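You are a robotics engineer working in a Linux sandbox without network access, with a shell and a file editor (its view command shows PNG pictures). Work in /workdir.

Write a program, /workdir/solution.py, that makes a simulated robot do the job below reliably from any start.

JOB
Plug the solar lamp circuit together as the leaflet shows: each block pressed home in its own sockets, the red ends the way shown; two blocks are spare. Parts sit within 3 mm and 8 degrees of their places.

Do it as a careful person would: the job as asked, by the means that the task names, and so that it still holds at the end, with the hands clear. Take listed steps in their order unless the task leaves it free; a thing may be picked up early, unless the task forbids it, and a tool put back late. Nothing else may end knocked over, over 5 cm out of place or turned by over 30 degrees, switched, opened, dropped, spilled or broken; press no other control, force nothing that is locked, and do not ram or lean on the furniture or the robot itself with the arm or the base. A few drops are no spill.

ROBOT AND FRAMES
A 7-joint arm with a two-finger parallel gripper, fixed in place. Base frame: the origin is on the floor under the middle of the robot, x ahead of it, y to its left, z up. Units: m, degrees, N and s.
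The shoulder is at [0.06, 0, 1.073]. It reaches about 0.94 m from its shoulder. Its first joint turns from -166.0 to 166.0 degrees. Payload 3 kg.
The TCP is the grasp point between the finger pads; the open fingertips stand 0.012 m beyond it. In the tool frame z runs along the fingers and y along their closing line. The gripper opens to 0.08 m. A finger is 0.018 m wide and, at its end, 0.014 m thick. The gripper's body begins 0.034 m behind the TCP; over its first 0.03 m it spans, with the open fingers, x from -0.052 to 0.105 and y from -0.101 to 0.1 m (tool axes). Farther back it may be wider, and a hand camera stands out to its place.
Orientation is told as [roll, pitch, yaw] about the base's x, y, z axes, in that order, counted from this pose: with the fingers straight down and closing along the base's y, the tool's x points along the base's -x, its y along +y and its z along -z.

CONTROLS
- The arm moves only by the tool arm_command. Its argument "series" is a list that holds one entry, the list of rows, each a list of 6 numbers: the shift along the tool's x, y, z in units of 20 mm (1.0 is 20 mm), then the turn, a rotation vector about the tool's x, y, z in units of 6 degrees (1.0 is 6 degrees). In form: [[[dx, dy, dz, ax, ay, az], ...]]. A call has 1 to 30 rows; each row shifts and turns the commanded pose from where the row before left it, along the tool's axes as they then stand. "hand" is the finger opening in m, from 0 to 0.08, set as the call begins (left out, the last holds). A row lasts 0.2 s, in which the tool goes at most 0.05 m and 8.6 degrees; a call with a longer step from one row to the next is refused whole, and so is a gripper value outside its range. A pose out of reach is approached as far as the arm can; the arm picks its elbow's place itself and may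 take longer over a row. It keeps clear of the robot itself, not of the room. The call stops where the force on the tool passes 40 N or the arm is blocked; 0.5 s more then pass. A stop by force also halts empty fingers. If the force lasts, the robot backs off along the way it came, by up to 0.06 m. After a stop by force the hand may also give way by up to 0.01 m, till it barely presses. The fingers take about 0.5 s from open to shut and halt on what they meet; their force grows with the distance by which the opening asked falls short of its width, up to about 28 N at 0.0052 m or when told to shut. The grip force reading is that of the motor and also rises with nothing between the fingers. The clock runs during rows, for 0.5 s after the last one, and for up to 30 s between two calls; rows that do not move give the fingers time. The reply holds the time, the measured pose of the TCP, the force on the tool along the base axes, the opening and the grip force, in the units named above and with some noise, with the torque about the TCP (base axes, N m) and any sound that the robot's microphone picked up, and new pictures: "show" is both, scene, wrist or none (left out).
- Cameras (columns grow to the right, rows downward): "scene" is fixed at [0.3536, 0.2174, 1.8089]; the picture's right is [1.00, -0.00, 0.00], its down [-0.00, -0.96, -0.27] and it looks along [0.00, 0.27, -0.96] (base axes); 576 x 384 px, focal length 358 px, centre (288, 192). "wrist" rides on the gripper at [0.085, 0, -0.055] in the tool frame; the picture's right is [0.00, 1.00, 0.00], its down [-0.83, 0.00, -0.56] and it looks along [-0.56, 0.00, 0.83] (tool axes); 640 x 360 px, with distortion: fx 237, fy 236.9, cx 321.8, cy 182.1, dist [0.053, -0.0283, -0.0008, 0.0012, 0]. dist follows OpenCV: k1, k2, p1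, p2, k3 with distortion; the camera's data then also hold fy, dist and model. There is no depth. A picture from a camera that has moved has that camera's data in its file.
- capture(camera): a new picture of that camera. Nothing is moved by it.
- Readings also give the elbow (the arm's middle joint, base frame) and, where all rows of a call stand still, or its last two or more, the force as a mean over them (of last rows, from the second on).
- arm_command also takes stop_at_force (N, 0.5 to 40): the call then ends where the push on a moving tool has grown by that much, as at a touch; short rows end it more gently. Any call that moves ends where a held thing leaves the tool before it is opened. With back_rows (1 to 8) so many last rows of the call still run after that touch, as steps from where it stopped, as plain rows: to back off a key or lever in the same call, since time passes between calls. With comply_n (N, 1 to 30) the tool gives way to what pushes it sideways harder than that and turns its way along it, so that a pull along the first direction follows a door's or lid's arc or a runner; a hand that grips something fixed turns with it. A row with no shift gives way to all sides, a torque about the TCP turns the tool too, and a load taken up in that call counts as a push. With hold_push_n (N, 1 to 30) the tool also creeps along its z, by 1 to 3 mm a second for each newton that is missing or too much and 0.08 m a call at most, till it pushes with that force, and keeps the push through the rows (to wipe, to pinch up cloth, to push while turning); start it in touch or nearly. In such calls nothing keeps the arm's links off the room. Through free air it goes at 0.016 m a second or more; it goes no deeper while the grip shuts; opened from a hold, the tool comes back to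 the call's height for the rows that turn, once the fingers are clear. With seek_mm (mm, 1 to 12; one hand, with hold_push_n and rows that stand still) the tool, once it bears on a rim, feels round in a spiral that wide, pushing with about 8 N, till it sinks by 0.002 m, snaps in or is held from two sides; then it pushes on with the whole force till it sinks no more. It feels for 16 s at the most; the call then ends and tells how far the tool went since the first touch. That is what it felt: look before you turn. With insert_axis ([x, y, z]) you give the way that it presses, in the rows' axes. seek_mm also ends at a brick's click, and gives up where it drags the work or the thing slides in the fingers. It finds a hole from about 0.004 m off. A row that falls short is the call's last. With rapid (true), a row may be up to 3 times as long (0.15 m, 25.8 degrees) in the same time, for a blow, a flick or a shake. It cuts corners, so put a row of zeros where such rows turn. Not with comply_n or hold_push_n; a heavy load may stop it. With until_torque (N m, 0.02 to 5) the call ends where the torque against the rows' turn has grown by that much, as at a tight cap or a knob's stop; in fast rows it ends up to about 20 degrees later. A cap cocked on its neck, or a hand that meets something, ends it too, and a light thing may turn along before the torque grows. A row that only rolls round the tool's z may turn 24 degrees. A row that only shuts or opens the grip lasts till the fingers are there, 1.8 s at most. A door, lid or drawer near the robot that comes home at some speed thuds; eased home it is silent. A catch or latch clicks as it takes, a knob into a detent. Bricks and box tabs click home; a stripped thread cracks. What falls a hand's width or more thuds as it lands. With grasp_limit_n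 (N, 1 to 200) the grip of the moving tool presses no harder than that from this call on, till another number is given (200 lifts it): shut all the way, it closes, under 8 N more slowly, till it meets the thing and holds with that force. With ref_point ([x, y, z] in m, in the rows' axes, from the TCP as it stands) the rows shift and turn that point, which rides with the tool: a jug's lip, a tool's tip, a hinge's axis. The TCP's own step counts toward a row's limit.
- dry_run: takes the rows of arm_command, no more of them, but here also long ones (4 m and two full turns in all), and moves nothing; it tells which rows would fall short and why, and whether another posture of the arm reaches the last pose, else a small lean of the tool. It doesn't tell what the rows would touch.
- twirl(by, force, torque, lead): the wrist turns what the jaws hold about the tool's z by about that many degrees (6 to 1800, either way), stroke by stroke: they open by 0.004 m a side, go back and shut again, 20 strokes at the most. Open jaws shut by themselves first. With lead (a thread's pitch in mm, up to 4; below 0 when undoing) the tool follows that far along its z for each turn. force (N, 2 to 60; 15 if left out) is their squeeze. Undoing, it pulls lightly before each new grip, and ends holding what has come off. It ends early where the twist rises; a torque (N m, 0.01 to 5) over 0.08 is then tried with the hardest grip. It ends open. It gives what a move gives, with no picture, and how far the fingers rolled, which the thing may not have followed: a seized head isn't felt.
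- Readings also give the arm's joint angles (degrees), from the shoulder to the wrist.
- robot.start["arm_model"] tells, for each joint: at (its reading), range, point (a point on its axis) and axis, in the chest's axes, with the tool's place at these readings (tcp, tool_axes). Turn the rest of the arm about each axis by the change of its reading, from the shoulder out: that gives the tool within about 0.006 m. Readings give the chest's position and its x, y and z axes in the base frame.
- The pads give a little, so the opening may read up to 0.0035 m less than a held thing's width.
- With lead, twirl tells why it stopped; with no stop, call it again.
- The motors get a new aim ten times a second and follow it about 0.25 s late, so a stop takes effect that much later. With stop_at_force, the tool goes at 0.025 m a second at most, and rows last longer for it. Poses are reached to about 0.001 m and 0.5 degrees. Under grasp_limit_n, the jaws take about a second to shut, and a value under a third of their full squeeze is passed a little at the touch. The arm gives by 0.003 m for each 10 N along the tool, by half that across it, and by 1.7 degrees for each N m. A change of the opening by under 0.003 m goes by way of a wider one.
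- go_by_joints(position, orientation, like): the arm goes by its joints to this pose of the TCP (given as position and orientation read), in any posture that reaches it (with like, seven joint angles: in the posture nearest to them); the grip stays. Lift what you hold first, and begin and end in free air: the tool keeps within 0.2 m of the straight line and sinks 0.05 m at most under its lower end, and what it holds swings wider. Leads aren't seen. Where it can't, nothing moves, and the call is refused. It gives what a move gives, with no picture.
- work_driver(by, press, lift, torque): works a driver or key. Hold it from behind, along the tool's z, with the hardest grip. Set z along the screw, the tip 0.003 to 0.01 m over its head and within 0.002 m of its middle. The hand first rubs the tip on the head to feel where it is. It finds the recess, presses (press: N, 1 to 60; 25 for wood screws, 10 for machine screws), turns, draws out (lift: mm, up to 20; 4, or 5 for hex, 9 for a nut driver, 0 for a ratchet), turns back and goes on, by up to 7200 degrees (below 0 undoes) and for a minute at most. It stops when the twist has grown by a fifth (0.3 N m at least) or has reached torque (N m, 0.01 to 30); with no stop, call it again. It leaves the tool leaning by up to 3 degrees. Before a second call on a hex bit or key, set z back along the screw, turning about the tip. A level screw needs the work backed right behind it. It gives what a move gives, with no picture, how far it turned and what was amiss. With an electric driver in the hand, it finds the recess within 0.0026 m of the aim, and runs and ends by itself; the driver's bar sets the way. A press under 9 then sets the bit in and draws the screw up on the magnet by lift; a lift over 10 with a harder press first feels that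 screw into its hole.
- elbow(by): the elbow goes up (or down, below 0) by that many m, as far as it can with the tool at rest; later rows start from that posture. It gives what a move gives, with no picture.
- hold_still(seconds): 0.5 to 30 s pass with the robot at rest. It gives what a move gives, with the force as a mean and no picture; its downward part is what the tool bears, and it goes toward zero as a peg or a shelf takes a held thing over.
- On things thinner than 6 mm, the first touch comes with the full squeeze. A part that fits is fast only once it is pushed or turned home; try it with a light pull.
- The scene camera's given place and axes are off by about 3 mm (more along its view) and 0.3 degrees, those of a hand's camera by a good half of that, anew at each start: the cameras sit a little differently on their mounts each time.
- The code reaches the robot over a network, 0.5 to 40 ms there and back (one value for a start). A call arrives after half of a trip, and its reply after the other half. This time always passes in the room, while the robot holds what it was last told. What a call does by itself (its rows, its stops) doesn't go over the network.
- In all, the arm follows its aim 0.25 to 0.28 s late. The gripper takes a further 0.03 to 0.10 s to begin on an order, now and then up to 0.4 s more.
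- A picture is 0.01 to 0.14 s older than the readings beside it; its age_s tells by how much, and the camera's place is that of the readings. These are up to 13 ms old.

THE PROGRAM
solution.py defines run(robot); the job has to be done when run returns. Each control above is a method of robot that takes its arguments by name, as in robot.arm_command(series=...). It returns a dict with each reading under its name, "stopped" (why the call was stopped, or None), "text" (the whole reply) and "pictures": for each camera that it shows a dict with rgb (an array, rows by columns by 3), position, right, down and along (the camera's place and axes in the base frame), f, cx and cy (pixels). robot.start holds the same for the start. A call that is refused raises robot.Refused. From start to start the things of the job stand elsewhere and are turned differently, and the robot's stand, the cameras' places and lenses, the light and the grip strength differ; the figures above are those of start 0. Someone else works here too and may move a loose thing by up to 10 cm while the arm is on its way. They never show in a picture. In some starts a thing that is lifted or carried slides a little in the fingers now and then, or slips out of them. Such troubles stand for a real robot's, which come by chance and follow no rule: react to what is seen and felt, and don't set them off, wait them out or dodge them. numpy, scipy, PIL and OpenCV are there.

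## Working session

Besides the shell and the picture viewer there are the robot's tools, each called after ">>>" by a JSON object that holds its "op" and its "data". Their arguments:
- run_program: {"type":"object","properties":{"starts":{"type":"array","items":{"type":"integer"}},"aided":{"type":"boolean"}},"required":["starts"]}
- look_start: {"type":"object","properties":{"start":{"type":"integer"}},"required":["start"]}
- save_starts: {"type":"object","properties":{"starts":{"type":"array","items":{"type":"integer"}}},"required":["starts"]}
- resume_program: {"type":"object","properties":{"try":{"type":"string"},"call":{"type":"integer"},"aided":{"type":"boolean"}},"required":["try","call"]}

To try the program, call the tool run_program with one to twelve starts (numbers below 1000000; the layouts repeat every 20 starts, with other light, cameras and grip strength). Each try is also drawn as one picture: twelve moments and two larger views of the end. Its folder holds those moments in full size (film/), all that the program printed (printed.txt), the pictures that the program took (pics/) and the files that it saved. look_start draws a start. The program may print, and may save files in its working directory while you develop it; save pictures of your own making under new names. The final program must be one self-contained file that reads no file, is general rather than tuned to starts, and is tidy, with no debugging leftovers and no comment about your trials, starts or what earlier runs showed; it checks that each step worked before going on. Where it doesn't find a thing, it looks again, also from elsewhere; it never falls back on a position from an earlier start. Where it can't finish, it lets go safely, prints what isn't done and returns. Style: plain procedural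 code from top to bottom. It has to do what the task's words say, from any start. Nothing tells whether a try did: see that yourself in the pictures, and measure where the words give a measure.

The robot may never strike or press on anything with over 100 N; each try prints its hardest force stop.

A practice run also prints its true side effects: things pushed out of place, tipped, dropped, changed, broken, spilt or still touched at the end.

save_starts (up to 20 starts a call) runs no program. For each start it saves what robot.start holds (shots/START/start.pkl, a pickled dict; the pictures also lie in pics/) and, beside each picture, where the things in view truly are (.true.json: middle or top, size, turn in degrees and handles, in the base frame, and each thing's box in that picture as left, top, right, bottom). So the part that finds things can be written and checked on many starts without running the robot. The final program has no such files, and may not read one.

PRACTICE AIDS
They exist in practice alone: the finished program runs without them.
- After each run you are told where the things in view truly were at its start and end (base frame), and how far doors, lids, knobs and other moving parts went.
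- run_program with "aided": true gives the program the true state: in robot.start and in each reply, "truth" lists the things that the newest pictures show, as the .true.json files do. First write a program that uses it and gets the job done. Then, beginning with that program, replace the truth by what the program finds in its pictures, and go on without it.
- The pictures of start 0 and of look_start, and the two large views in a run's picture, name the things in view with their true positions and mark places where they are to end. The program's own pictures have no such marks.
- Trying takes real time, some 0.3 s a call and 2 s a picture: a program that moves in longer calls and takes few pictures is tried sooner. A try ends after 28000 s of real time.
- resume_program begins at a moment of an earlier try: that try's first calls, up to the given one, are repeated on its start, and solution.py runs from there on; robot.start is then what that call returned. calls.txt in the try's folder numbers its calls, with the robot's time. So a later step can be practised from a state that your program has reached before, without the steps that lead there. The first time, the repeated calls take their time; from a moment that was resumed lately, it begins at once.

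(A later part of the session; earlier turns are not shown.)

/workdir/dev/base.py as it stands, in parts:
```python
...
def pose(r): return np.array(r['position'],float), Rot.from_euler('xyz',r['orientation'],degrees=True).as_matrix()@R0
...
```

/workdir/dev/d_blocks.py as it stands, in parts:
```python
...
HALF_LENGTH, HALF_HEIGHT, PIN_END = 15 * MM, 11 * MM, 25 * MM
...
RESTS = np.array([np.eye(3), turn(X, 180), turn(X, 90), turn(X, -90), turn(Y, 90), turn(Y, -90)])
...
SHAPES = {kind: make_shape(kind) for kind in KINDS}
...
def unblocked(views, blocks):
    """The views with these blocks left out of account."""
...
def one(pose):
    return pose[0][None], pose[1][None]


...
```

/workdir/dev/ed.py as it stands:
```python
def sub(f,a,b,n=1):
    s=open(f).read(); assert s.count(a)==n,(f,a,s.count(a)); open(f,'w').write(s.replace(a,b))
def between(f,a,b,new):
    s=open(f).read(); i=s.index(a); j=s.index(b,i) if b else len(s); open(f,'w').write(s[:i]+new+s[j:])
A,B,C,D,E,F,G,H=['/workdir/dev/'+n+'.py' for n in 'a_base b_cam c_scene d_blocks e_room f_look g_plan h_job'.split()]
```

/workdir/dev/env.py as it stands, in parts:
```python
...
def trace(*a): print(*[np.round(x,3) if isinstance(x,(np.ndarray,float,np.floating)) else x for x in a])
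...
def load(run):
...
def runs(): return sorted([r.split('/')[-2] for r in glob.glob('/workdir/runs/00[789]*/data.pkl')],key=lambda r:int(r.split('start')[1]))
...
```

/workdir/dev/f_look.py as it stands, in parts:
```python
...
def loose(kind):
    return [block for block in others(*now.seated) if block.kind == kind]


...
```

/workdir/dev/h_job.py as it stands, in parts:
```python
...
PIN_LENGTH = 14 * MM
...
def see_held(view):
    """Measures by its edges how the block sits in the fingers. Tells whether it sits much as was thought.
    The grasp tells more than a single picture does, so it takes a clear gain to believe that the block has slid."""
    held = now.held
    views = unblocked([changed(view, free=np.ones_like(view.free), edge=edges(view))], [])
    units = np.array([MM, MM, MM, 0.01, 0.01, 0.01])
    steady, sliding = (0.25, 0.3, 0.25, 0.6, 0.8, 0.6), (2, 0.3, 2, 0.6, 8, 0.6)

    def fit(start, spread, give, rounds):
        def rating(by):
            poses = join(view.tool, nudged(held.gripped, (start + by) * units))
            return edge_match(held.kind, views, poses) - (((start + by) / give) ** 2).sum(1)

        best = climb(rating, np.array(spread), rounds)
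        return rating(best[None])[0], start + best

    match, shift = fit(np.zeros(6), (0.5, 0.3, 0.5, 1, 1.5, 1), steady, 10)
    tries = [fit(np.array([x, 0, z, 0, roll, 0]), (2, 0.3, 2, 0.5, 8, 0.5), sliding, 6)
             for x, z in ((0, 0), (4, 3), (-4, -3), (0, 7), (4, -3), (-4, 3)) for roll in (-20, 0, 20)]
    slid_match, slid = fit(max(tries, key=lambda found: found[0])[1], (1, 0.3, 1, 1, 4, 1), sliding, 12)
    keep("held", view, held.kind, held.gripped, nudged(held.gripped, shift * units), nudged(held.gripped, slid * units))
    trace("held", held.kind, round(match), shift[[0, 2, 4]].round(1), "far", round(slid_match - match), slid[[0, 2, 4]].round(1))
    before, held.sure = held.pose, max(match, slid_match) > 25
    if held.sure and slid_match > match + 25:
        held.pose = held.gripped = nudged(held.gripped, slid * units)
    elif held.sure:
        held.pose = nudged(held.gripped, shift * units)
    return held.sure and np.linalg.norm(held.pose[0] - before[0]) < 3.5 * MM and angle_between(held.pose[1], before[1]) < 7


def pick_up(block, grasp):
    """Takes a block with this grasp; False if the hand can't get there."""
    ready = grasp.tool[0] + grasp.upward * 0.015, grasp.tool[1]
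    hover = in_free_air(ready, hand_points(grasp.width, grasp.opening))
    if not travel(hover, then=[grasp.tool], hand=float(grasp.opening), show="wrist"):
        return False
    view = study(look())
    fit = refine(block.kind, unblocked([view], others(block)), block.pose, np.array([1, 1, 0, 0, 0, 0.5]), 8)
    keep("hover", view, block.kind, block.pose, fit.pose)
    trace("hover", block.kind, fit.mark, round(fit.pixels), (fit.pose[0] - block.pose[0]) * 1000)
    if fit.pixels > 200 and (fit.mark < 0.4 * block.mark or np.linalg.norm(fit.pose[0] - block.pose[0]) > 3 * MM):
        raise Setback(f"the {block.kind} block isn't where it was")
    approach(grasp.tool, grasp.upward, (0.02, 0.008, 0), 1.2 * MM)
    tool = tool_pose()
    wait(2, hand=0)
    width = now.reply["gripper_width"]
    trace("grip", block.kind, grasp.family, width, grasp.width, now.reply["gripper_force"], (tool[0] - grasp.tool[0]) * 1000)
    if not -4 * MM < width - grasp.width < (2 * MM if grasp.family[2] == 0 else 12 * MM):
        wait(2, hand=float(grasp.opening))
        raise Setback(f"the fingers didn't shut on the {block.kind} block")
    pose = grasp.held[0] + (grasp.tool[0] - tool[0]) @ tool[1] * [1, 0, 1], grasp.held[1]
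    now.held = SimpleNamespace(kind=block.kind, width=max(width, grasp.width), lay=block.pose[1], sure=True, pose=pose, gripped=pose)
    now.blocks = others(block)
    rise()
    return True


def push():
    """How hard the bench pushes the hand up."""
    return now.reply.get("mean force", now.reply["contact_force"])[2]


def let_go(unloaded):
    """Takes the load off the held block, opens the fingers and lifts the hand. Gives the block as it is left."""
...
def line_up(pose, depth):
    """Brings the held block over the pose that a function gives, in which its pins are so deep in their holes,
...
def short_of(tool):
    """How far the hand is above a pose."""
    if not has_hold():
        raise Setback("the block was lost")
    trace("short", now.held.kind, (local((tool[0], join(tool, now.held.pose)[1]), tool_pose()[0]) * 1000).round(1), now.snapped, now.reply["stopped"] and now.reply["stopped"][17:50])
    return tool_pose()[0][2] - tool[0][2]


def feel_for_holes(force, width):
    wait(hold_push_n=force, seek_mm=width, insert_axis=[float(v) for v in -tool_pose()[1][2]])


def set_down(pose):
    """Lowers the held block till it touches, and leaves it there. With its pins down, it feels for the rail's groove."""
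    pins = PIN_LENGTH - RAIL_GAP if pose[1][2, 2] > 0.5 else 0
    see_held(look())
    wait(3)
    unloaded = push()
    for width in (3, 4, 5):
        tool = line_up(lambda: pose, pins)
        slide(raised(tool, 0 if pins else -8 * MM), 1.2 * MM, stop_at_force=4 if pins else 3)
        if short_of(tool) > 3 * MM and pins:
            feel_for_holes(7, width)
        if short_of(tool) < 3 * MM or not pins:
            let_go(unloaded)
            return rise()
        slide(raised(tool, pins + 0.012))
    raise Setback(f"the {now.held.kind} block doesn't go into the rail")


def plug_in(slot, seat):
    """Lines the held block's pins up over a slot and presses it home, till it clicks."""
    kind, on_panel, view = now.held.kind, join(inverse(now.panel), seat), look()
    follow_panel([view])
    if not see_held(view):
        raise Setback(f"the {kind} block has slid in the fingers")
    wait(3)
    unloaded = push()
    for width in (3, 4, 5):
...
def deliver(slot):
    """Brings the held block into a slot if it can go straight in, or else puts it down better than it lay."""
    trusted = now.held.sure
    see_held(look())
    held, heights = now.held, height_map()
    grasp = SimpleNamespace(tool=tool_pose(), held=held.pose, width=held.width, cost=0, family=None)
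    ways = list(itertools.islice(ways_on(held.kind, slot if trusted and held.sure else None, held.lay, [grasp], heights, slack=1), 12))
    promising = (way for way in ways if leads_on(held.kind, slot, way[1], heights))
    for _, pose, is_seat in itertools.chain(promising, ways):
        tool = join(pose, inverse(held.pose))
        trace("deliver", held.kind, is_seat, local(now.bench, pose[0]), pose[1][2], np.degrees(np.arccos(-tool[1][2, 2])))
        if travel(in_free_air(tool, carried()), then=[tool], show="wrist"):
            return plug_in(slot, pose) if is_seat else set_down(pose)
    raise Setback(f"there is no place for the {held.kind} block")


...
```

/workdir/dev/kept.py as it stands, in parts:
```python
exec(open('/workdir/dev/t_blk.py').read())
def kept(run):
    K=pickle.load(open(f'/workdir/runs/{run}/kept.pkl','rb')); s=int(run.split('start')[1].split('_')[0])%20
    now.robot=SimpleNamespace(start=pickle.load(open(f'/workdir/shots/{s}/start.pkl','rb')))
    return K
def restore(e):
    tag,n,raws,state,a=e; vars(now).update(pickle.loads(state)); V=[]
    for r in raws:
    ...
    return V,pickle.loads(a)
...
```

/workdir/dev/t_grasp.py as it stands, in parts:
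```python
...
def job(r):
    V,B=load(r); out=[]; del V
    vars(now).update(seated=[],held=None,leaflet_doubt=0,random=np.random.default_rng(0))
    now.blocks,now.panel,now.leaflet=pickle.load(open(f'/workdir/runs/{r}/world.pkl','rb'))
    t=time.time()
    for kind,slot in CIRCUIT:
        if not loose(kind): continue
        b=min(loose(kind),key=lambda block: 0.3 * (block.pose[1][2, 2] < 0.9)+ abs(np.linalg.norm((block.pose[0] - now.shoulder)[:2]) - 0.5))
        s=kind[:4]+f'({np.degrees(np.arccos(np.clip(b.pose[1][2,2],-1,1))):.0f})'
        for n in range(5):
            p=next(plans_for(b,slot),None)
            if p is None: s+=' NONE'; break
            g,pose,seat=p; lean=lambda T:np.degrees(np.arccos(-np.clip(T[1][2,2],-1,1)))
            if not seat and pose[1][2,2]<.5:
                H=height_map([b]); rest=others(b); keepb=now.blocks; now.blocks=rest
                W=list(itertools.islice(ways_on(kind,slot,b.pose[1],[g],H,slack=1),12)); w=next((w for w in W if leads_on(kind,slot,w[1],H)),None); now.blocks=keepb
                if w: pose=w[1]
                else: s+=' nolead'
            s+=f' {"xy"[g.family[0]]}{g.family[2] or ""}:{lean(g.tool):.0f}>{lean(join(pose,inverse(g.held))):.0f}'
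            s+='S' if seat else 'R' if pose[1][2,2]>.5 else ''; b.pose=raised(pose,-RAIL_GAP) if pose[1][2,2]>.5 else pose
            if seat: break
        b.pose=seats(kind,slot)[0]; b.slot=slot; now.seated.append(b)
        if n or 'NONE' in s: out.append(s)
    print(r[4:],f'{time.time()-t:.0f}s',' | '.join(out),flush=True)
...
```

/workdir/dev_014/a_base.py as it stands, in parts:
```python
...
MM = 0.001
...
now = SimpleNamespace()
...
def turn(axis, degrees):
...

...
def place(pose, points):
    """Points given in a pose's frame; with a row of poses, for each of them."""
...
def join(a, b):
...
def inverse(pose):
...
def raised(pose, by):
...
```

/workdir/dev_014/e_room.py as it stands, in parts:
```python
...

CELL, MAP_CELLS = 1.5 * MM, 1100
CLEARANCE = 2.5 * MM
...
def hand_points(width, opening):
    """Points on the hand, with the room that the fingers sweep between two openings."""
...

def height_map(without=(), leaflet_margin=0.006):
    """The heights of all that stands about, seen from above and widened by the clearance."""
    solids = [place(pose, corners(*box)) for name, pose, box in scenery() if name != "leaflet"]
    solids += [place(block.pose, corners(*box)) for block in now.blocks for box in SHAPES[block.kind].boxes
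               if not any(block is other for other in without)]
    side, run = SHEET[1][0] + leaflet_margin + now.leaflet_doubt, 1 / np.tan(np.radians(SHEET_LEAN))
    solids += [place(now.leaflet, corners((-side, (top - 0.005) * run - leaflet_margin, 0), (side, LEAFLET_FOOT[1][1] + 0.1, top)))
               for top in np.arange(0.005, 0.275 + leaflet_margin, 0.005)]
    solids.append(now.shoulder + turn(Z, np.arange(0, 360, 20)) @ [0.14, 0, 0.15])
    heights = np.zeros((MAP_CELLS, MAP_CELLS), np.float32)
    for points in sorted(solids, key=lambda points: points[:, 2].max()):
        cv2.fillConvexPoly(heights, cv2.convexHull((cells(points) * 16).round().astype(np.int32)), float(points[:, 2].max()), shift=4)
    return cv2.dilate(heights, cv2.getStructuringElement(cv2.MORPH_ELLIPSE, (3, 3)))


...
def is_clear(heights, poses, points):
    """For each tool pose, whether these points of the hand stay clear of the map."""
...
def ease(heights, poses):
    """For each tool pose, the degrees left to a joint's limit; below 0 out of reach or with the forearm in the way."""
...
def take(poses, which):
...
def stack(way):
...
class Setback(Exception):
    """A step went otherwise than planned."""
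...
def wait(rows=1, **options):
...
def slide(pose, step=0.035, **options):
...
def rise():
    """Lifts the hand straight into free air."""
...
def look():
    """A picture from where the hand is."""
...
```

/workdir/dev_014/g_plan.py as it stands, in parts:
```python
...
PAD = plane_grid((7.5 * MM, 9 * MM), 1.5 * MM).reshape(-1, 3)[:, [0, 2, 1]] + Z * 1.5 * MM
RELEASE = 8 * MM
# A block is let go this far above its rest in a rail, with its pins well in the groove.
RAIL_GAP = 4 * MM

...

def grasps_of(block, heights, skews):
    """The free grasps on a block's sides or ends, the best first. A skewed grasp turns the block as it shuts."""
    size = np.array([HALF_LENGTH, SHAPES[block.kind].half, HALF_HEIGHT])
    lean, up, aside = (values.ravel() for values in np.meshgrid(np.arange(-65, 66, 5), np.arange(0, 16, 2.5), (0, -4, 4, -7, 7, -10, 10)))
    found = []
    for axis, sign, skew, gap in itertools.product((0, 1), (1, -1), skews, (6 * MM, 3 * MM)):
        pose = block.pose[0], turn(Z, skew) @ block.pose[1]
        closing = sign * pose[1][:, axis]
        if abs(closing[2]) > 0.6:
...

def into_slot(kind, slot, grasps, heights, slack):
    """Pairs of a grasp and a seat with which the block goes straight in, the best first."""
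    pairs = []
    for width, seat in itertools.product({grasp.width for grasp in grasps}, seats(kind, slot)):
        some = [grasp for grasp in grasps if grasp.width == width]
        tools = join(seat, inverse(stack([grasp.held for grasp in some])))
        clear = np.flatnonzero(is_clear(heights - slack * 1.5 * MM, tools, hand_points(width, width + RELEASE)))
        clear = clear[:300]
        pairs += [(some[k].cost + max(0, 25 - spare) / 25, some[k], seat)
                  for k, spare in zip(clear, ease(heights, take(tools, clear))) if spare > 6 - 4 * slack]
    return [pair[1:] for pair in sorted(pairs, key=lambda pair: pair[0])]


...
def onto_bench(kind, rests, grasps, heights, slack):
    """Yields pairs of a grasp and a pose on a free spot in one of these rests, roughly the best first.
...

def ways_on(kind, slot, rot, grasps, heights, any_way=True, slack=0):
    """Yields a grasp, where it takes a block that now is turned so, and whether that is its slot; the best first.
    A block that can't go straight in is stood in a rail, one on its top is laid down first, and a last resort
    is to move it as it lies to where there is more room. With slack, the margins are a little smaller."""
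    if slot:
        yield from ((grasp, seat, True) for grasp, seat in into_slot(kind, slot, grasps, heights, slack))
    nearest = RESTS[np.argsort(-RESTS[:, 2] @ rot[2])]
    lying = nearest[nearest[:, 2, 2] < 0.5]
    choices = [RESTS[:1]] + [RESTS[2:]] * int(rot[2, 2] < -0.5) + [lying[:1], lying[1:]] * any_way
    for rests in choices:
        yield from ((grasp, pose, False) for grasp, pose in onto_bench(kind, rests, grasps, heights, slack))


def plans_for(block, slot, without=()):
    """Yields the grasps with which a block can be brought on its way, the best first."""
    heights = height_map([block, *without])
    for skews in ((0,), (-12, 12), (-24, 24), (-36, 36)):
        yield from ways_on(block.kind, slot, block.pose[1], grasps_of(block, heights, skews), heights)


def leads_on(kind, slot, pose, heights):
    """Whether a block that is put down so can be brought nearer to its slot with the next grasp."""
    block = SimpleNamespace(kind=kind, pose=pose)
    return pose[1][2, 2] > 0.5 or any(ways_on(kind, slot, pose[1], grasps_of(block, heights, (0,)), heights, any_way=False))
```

View /workdir/pics/a.png

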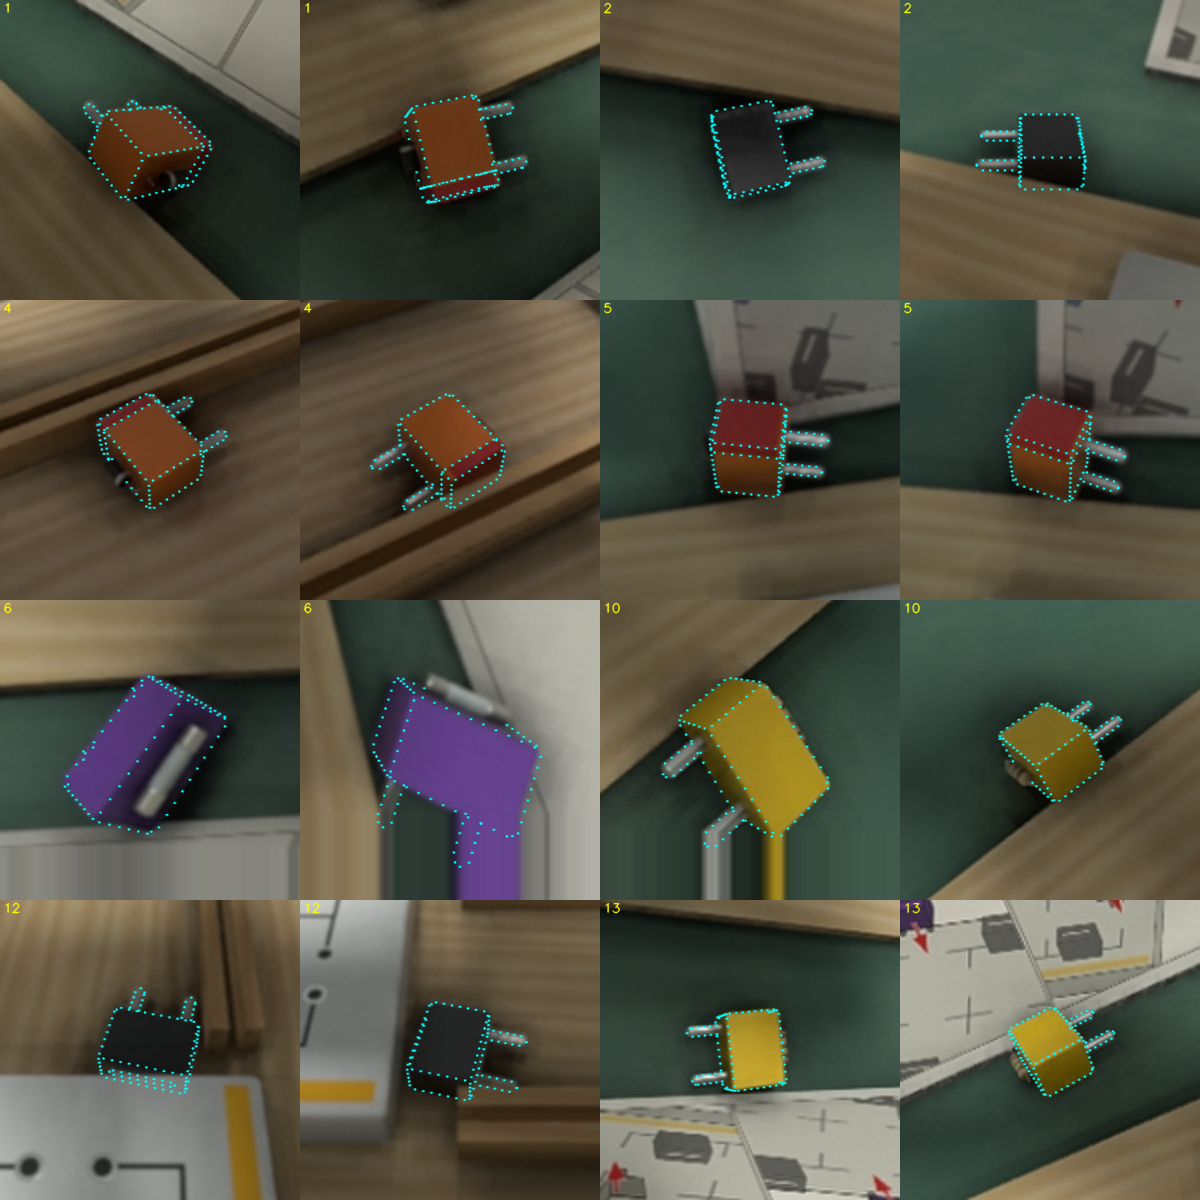

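```bash
cd /workdir; cp dev/[a-h]_*.py dev_014/; python3 - <<'E_'
exec(open('dev/ed.py').read())
sub(E,"CELL, MAP_CELLS = 1.5 * MM, 1100","CELL, MAP_CELLS = 1 * MM, 1500")
sub(E,'''def height_map(without=(), leaflet_margin=0.006):
    """The heights of all that stands about, seen from above and widened by the clearance."""''','''def height_map(without=(), leaflet_margin=0.006, tight=False):
    """The heights of all that stands about, seen from above and, unless it is to be tight, widened by the clearance."""''')
sub(E,"    return cv2.dilate(heights, cv2.getStructuringElement(cv2.MORPH_ELLIPSE, (3, 3)))","    return heights - MM if tight else cv2.dilate(heights, cv2.getStructuringElement(cv2.MORPH_ELLIPSE, (5, 5)))")
between(G,'def grasps_of','def into_slot','''def free_grasps(block, heights, closing, width, gap, asides):
    """The tool poses from which the fingers can shut on a block along a line, with what describes each."""
    along = place(block.pose, SHAPES[block.kind].tips) @ closing
    middle = block.pose[0] + closing * ((along.max() + along.min()) / 2 - block.pose[0] @ closing)
    lean, up, aside = (values.ravel() for values in np.meshgrid(np.arange(-65, 66, 5), np.arange(0, 16, 2.5), asides))
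    upward = (Z - closing * closing[2]) / np.sqrt(1 - closing[2] ** 2)
    level = np.array([np.cross(upward, closing), closing, -upward]).T
    tools = middle + np.outer(up * MM, upward) + np.outer(aside * MM, level[:, 0]), level @ turn(Y, lean)
    opening = np.ptp(along) + 2 * gap
    points = hand_points(width, opening)
    free = np.flatnonzero(is_clear(heights, tools, points))
    free = free[is_clear(heights, (tools[0][free] + upward * 0.015, tools[1][free]), points)]
    tools, held = take(tools, free), join(inverse(take(tools, free)), block.pose)
    cost = (lean[free] / 50) ** 2 + np.abs(aside[free]) / 20 + 0.6 * (gap < 4 * MM) + 3 * abs(closing[2])
    return [SimpleNamespace(tool=take(tools, k), held=take(held, k), width=width, opening=opening, upward=upward,
                            cost=cost[k], family=(*closing, lean[free[k]]), exact=True) for k in range(len(free))]


def within_reach(grasps, heights):
    """Those of these grasps that the arm can make, the best first."""
    families = {grasp.family: grasp.tool for grasp in sorted(grasps, key=lambda grasp: -grasp.cost)}
    spare = dict(zip(families, ease(heights, stack(families.values())) if families else []))
    for grasp in grasps:
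        grasp.cost += max(0, 20 - spare[grasp.family]) / 20 + now.random.uniform(0, 0.15 * now.setbacks)
    return sorted((grasp for grasp in grasps if spare[grasp.family] > 2), key=lambda grasp: grasp.cost)


def grasps_of(block, heights, asides=ASIDES):
    """The grasps flat on a block's sides or ends."""
    size, found = np.array([HALF_LENGTH, SHAPES[block.kind].half, HALF_HEIGHT]), []
    for axis, sign, gap in itertools.product((0, 1), (1, -1), (6 * MM, 3 * MM)):
        closing = sign * block.pose[1][:, axis]
        grasps = abs(closing[2]) < 0.6 and free_grasps(block, heights, closing, 2 * size[axis], gap, asides)
        if grasps:
            shares = (np.abs(place(inverse(stack([grasp.held for grasp in grasps])), PAD)) < size).all(-1).mean(1)
            for grasp, share in zip(grasps, shares):
                grasp.cost += 0.3 * (axis == 0) - 3 * min(share, 0.8)
            found += [grasp for grasp, share in zip(grasps, shares) if share > 0.2]
    return within_reach(found, heights)


def pinches_of(block, heights):
    """Grasps across a block in any direction. It may turn as the fingers shut, so they only serve to move it."""
    skin, found = SHAPES[block.kind].faces[:, :3], []
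    on_body = np.abs(skin[:, 2]) < HALF_HEIGHT + 0.1 * MM
    for yaw, roll in itertools.product(np.arange(0, 360, 10) + now.random.uniform(0, 10), (0, -20, 20)):
        grasps = free_grasps(block, heights, turn(Z, yaw) @ turn(X, roll) @ Y, 0.02, 4 * MM, (0, -4, 4, -8, 8))
        if not grasps:
            continue
        points = place(stack([grasp.held for grasp in grasps]), skin)
        between = (np.abs(points[..., 0]) < 9 * MM) & (np.abs(points[..., 2] - MM) < 9 * MM)
        spots, off_body = [], 0
        for side in (-1, 1):
            out = np.where(between, side * points[..., 1], -1)
            touch = out > out.max(1, keepdims=True) - MM
            spots.append((points * touch[..., None]).sum(1) / touch.sum(1)[:, None])
            off_body = off_body + ~(touch & on_body).any(1)
        span = spots[1] - spots[0]
        slant = np.hypot(span[:, 0], span[:, 2]) / np.maximum(span[:, 1], MM)
        at_rim = np.max([np.maximum(np.abs(spot[:, 0]), spot[:, 2]) for spot in spots], 0)
        bulk = (between & on_body).mean(1)
        for k in np.flatnonzero((slant < 0.4) & (span[:, 1] > 0.012) & (bulk > 0.06)):
            grasps[k].cost += 4 * slant[k] + 0.4 * off_body[k] + at_rim[k] / (6 * MM) - 2 * bulk[k]
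            grasps[k].exact, grasps[k].width = False, span[k, 1].round(3)
            found.append(grasps[k])
    return within_reach(sorted(found, key=lambda grasp: grasp.cost)[:6000], heights)


''')
sub(G,"RELEASE = 8 * MM\n","RELEASE = 8 * MM\nASIDES = (0, -4, 4, -7, 7, -10, 10)\n")
between(G,'def ways_on',None,'''def ways_on(kind, slot, rot, grasps, heights, any_way=True, slack=0):
    """Yields a grasp, where it takes a block that now is turned so, and whether that is its slot; the best first.
    A block that can't go straight in is stood in a rail, one on its top is laid down first, and a last resort
    is to move it as it lies to where there is more room. With slack, the margins are a little smaller."""
    exact = all(grasp.exact for grasp in grasps)
    if slot and exact:
        yield from ((grasp, seat, True) for grasp, seat in into_slot(kind, slot, grasps, heights, slack))
    nearest = RESTS[np.argsort(-RESTS[:, 2] @ rot[2])]
    lying = nearest[nearest[:, 2, 2] < 0.5]
    choices = [RESTS[:1]] * int(exact or rot[2, 2] > 0.9) + [RESTS[2:]] * int(exact and rot[2, 2] < -0.5)
    for rests in choices + [lying[:1], lying[1:]] * any_way:
        yield from ((grasp, pose, False) for grasp, pose in onto_bench(kind, rests, grasps, heights, slack))


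def plans_for(block, slot, without=()):
    """Yields the grasps with which a block can be brought on its way, the best first; after setbacks, others first."""
    roomy, tight = height_map([block, *without]), height_map([block, *without], 0.004, True)
    sources = [lambda: grasps_of(block, roomy), lambda: grasps_of(block, tight, np.arange(-10, 11)),
               lambda: pinches_of(block, roomy), lambda: pinches_of(block, tight)]
    for source in np.roll(sources, -(now.setbacks // 3)):
        yield from ways_on(block.kind, slot, block.pose[1], source(), roomy)


def leads_on(kind, slot, pose, heights):
    """Whether a block that is put down so can be brought nearer to its slot with the next grasp."""
    block = SimpleNamespace(kind=kind, pose=pose)
    return pose[1][2, 2] > 0.5 or any(ways_on(kind, slot, pose[1], grasps_of(block, heights), heights, any_way=False))
''')
sub(H,"if not -4 * MM < width - grasp.width < (2 * MM if grasp.family[2] == 0 else 12 * MM):","if not (-4 * MM < width - grasp.width < 2 * MM if grasp.exact else 0.012 < width < grasp.opening - 3 * MM):")
sub(H,"lay=block.pose[1], sure=True, pose=pose, gripped=pose)","lay=block.pose[1],\n                               sure=grasp.exact, pose=pose, gripped=pose)")
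sub(H,"width=max(width, grasp.width)","width=max(width, grasp.width * grasp.exact)")
sub(H,"""    held = now.held
    views = unblocked([changed""","""    held = now.held
    if not held.sure:
        return False
    views = unblocked([changed""")
sub(H,"""    trusted = now.held.sure
    see_held(look())""","""    see_held(look())""")
sub(H,"cost=0, family=None)","cost=0, family=None, exact=held.sure)")
sub(H,"slot if trusted and held.sure else None, held.lay","slot, held.lay")
sub(H,'trace("grip", block.kind, grasp.family, width','trace("grip", block.kind, grasp.exact, grasp.family[3], width')
between(H,'def set_down','def plug_in','''def lay_down(pose):
    """Lowers the held block till it touches, and leaves it there."""
    wait(3)
    unloaded, tool = push(), join(pose, inverse(now.held.pose))
    slide(raised(tool, 0.015), 0.01, stop_at_force=3) and slide(raised(tool, -0.012), 1.2 * MM, stop_at_force=3)
    short_of(tool)
    let_go(unloaded)
    rise()


def stand_in_rail(pose):
    """Sets the held block's pins into a rail's groove, and leaves it there."""
    see_held(look())
    wait(3)
    unloaded, depth = push(), PIN_LENGTH - RAIL_GAP
    for width in (3, 4, 5):
        tool = line_up(lambda: pose, depth)
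        slide(tool, 1.2 * MM, stop_at_force=4)
        if short_of(tool) > 3 * MM:
            feel_for_holes(7, width)
        if short_of(tool) < 3 * MM:
            let_go(unloaded)
            return rise()
        slide(raised(tool, depth + 0.012))
    raise Setback(f"the {now.held.kind} block doesn't go into the rail")


''')
sub(H,"return plug_in(slot, pose) if is_seat else set_down(pose)","return plug_in(slot, pose) if is_seat else stand_in_rail(pose) if pose[1][2, 2] > 0.5 else lay_down(pose)")
sub('dev/t_grasp.py',"""{"xy"[g.family[0]]}{g.family[2] or ""}:""","""{"x" if g.width>.025 else "y"}{"" if g.exact else "P"}{"" if is_clear(height_map([b]),one(g.tool),hand_points(g.width,g.opening))[0] else "T"}:""")
sub('dev/t_grasp.py',"leaflet_doubt=0,","leaflet_doubt=0,setbacks=0,")
E_
cat > dev/t_none.py <<'E'
exec(open('/workdir/dev/kept.py').read())
CASES=[(1,'diode'),(2,'link'),(4,'diode'),(5,'diode'),(6,'fuse'),(10,'resistor'),(12,'link'),(13,'resistor')]
def job(c):
    s,kind=c; out=''
    r=[r for r in runs() if r.endswith(f'start{s}')][0]; V,B=load(r)
    vars(now).update(seated=[],held=None,leaflet_doubt=0,setbacks=0,random=np.random.default_rng(0))
    now.blocks,now.panel,now.leaflet=pickle.load(open(f'/workdir/runs/{r}/world.pkl','rb'))
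    for b in loose(kind):
        if b.pose[1][2,2]>.9: continue
        H=height_map([b]); T=height_map([b],.004,True)
        if grasps_of(b,H): continue
        out+=f'{s} {kind}\n'
        for name,f in (('tight',lambda:grasps_of(b,T,np.arange(-10,11))),('pinch',lambda:pinches_of(b,H)),('tight pinch',lambda:pinches_of(b,T))):
            t=time.time(); G=f(); t=time.time()-t; w=next(ways_on(kind,None,b.pose[1],G,H),None)
            out+=f'   {name} {len(G)} {t:.0f}s'
            if w: g=w[0]; out+=f' cost {g.cost:.1f} lean {g.family[3]} closing in block {g.held[1][1].round(2)} roll {g.family[2]:.2f} w {g.width:.3f}/{g.opening:.3f} held {(g.held[0]*1000).round()}'
            out+='\n'
    print(out,end='',flush=True)
import multiprocessing as mp
mp.Pool(2).map(job,CASES,1)
E
time python3 dev/t_none.py
```

```text
2 link
   tight 0 2s
   pinch 291 1s cost 1.5 lean 20 closing in block [-0.09 -0.    1.  ] roll 0.00 w 0.022/0.046 held [-5.  7. 14.]
   tight pinch 450 2s cost 1.3 lean 30 closing in block [-0.02 -0.    1.  ] roll 0.00 w 0.022/0.045 held [-6.  7. 11.]
1 diode
   tight 0 2s
   pinch 835 2s cost 1.3 lean -10 closing in block [ 0.04  0.09 -1.  ] roll 0.00 w 0.022/0.049 held [-1. -5. 15.]
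   tight pinch 1233 2s cost 1.2 lean 10 closing in block [-0.05 -0.09  0.99] roll 0.00 w 0.022/0.050 held [ 1.  5. 15.]
5 diode
   tight 0 2s
   pinch 87 2s cost 1.0 lean -20 closing in block [-0.   -0.15  0.99] roll 0.00 w 0.036/0.049 held [ 1.  5. 13.]
   tight pinch 320 1s cost 0.9 lean -10 closing in block [-0.   -0.15  0.99] roll 0.00 w 0.036/0.049 held [ 3.  5. 15.]
4 diode
   tight 0 2s
   pinch 613 1s cost 1.3 lean 0 closing in block [-0.09 -0.    1.  ] roll 0.00 w 0.022/0.050 held [-8.  5. 12.]
   tight pinch 919 2s cost 1.1 lean -5 closing in block [-0.05 -0.    1.  ] roll 0.00 w 0.022/0.049 held [-3.  5. 13.]
6 fuse
   tight 0 1s
   pinch 49 1s cost 2.2 lean -15 closing in block [ 0.58 -0.35  0.73] roll 0.00 w 0.023/0.053 held [-4.  3. 17.]
   tight pinch 126 1s cost 2.3 lean -20 closing in block [ 0.62 -0.33  0.71] roll 0.00 w 0.022/0.053 held [-2.  3. 17.]
12 link
   tight 0 1s
   pinch 0 1s
   tight pinch 4 1s cost 1.4 lean -20 closing in block [ 0.99  0.   -0.12] roll 0.00 w 0.030/0.040 held [ 5.  0. 14.]
10 resistor
   tight 0 2s
   pinch 1017 3s cost 1.2 lean 10 closing in block [-0.07  0.02 -1.  ] roll 0.00 w 0.022/0.050 held [-3. -5. 15.]
   tight pinch 1284 4s cost 1.1 lean 20 closing in block [ 0.07 -0.02 -1.  ] roll 0.00 w 0.022/0.050 held [-5. -5. 14.]
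13 resistor
   tight 0 1s
   pinch 21 1s cost 1.7 lean 30 closing in block [-0.02  0.   -1.  ] roll 0.00 w 0.022/0.049 held [-4. -5. 15.]
   tight pinch 64 1s cost 1.4 lean 30 closing in block [ 0.02  0.   -1.  ] roll 0.00 w 0.022/0.049 held [-8. -5. 13.]
real	0m54.199s
user	0m47.212s
sys	0m46.874s
```

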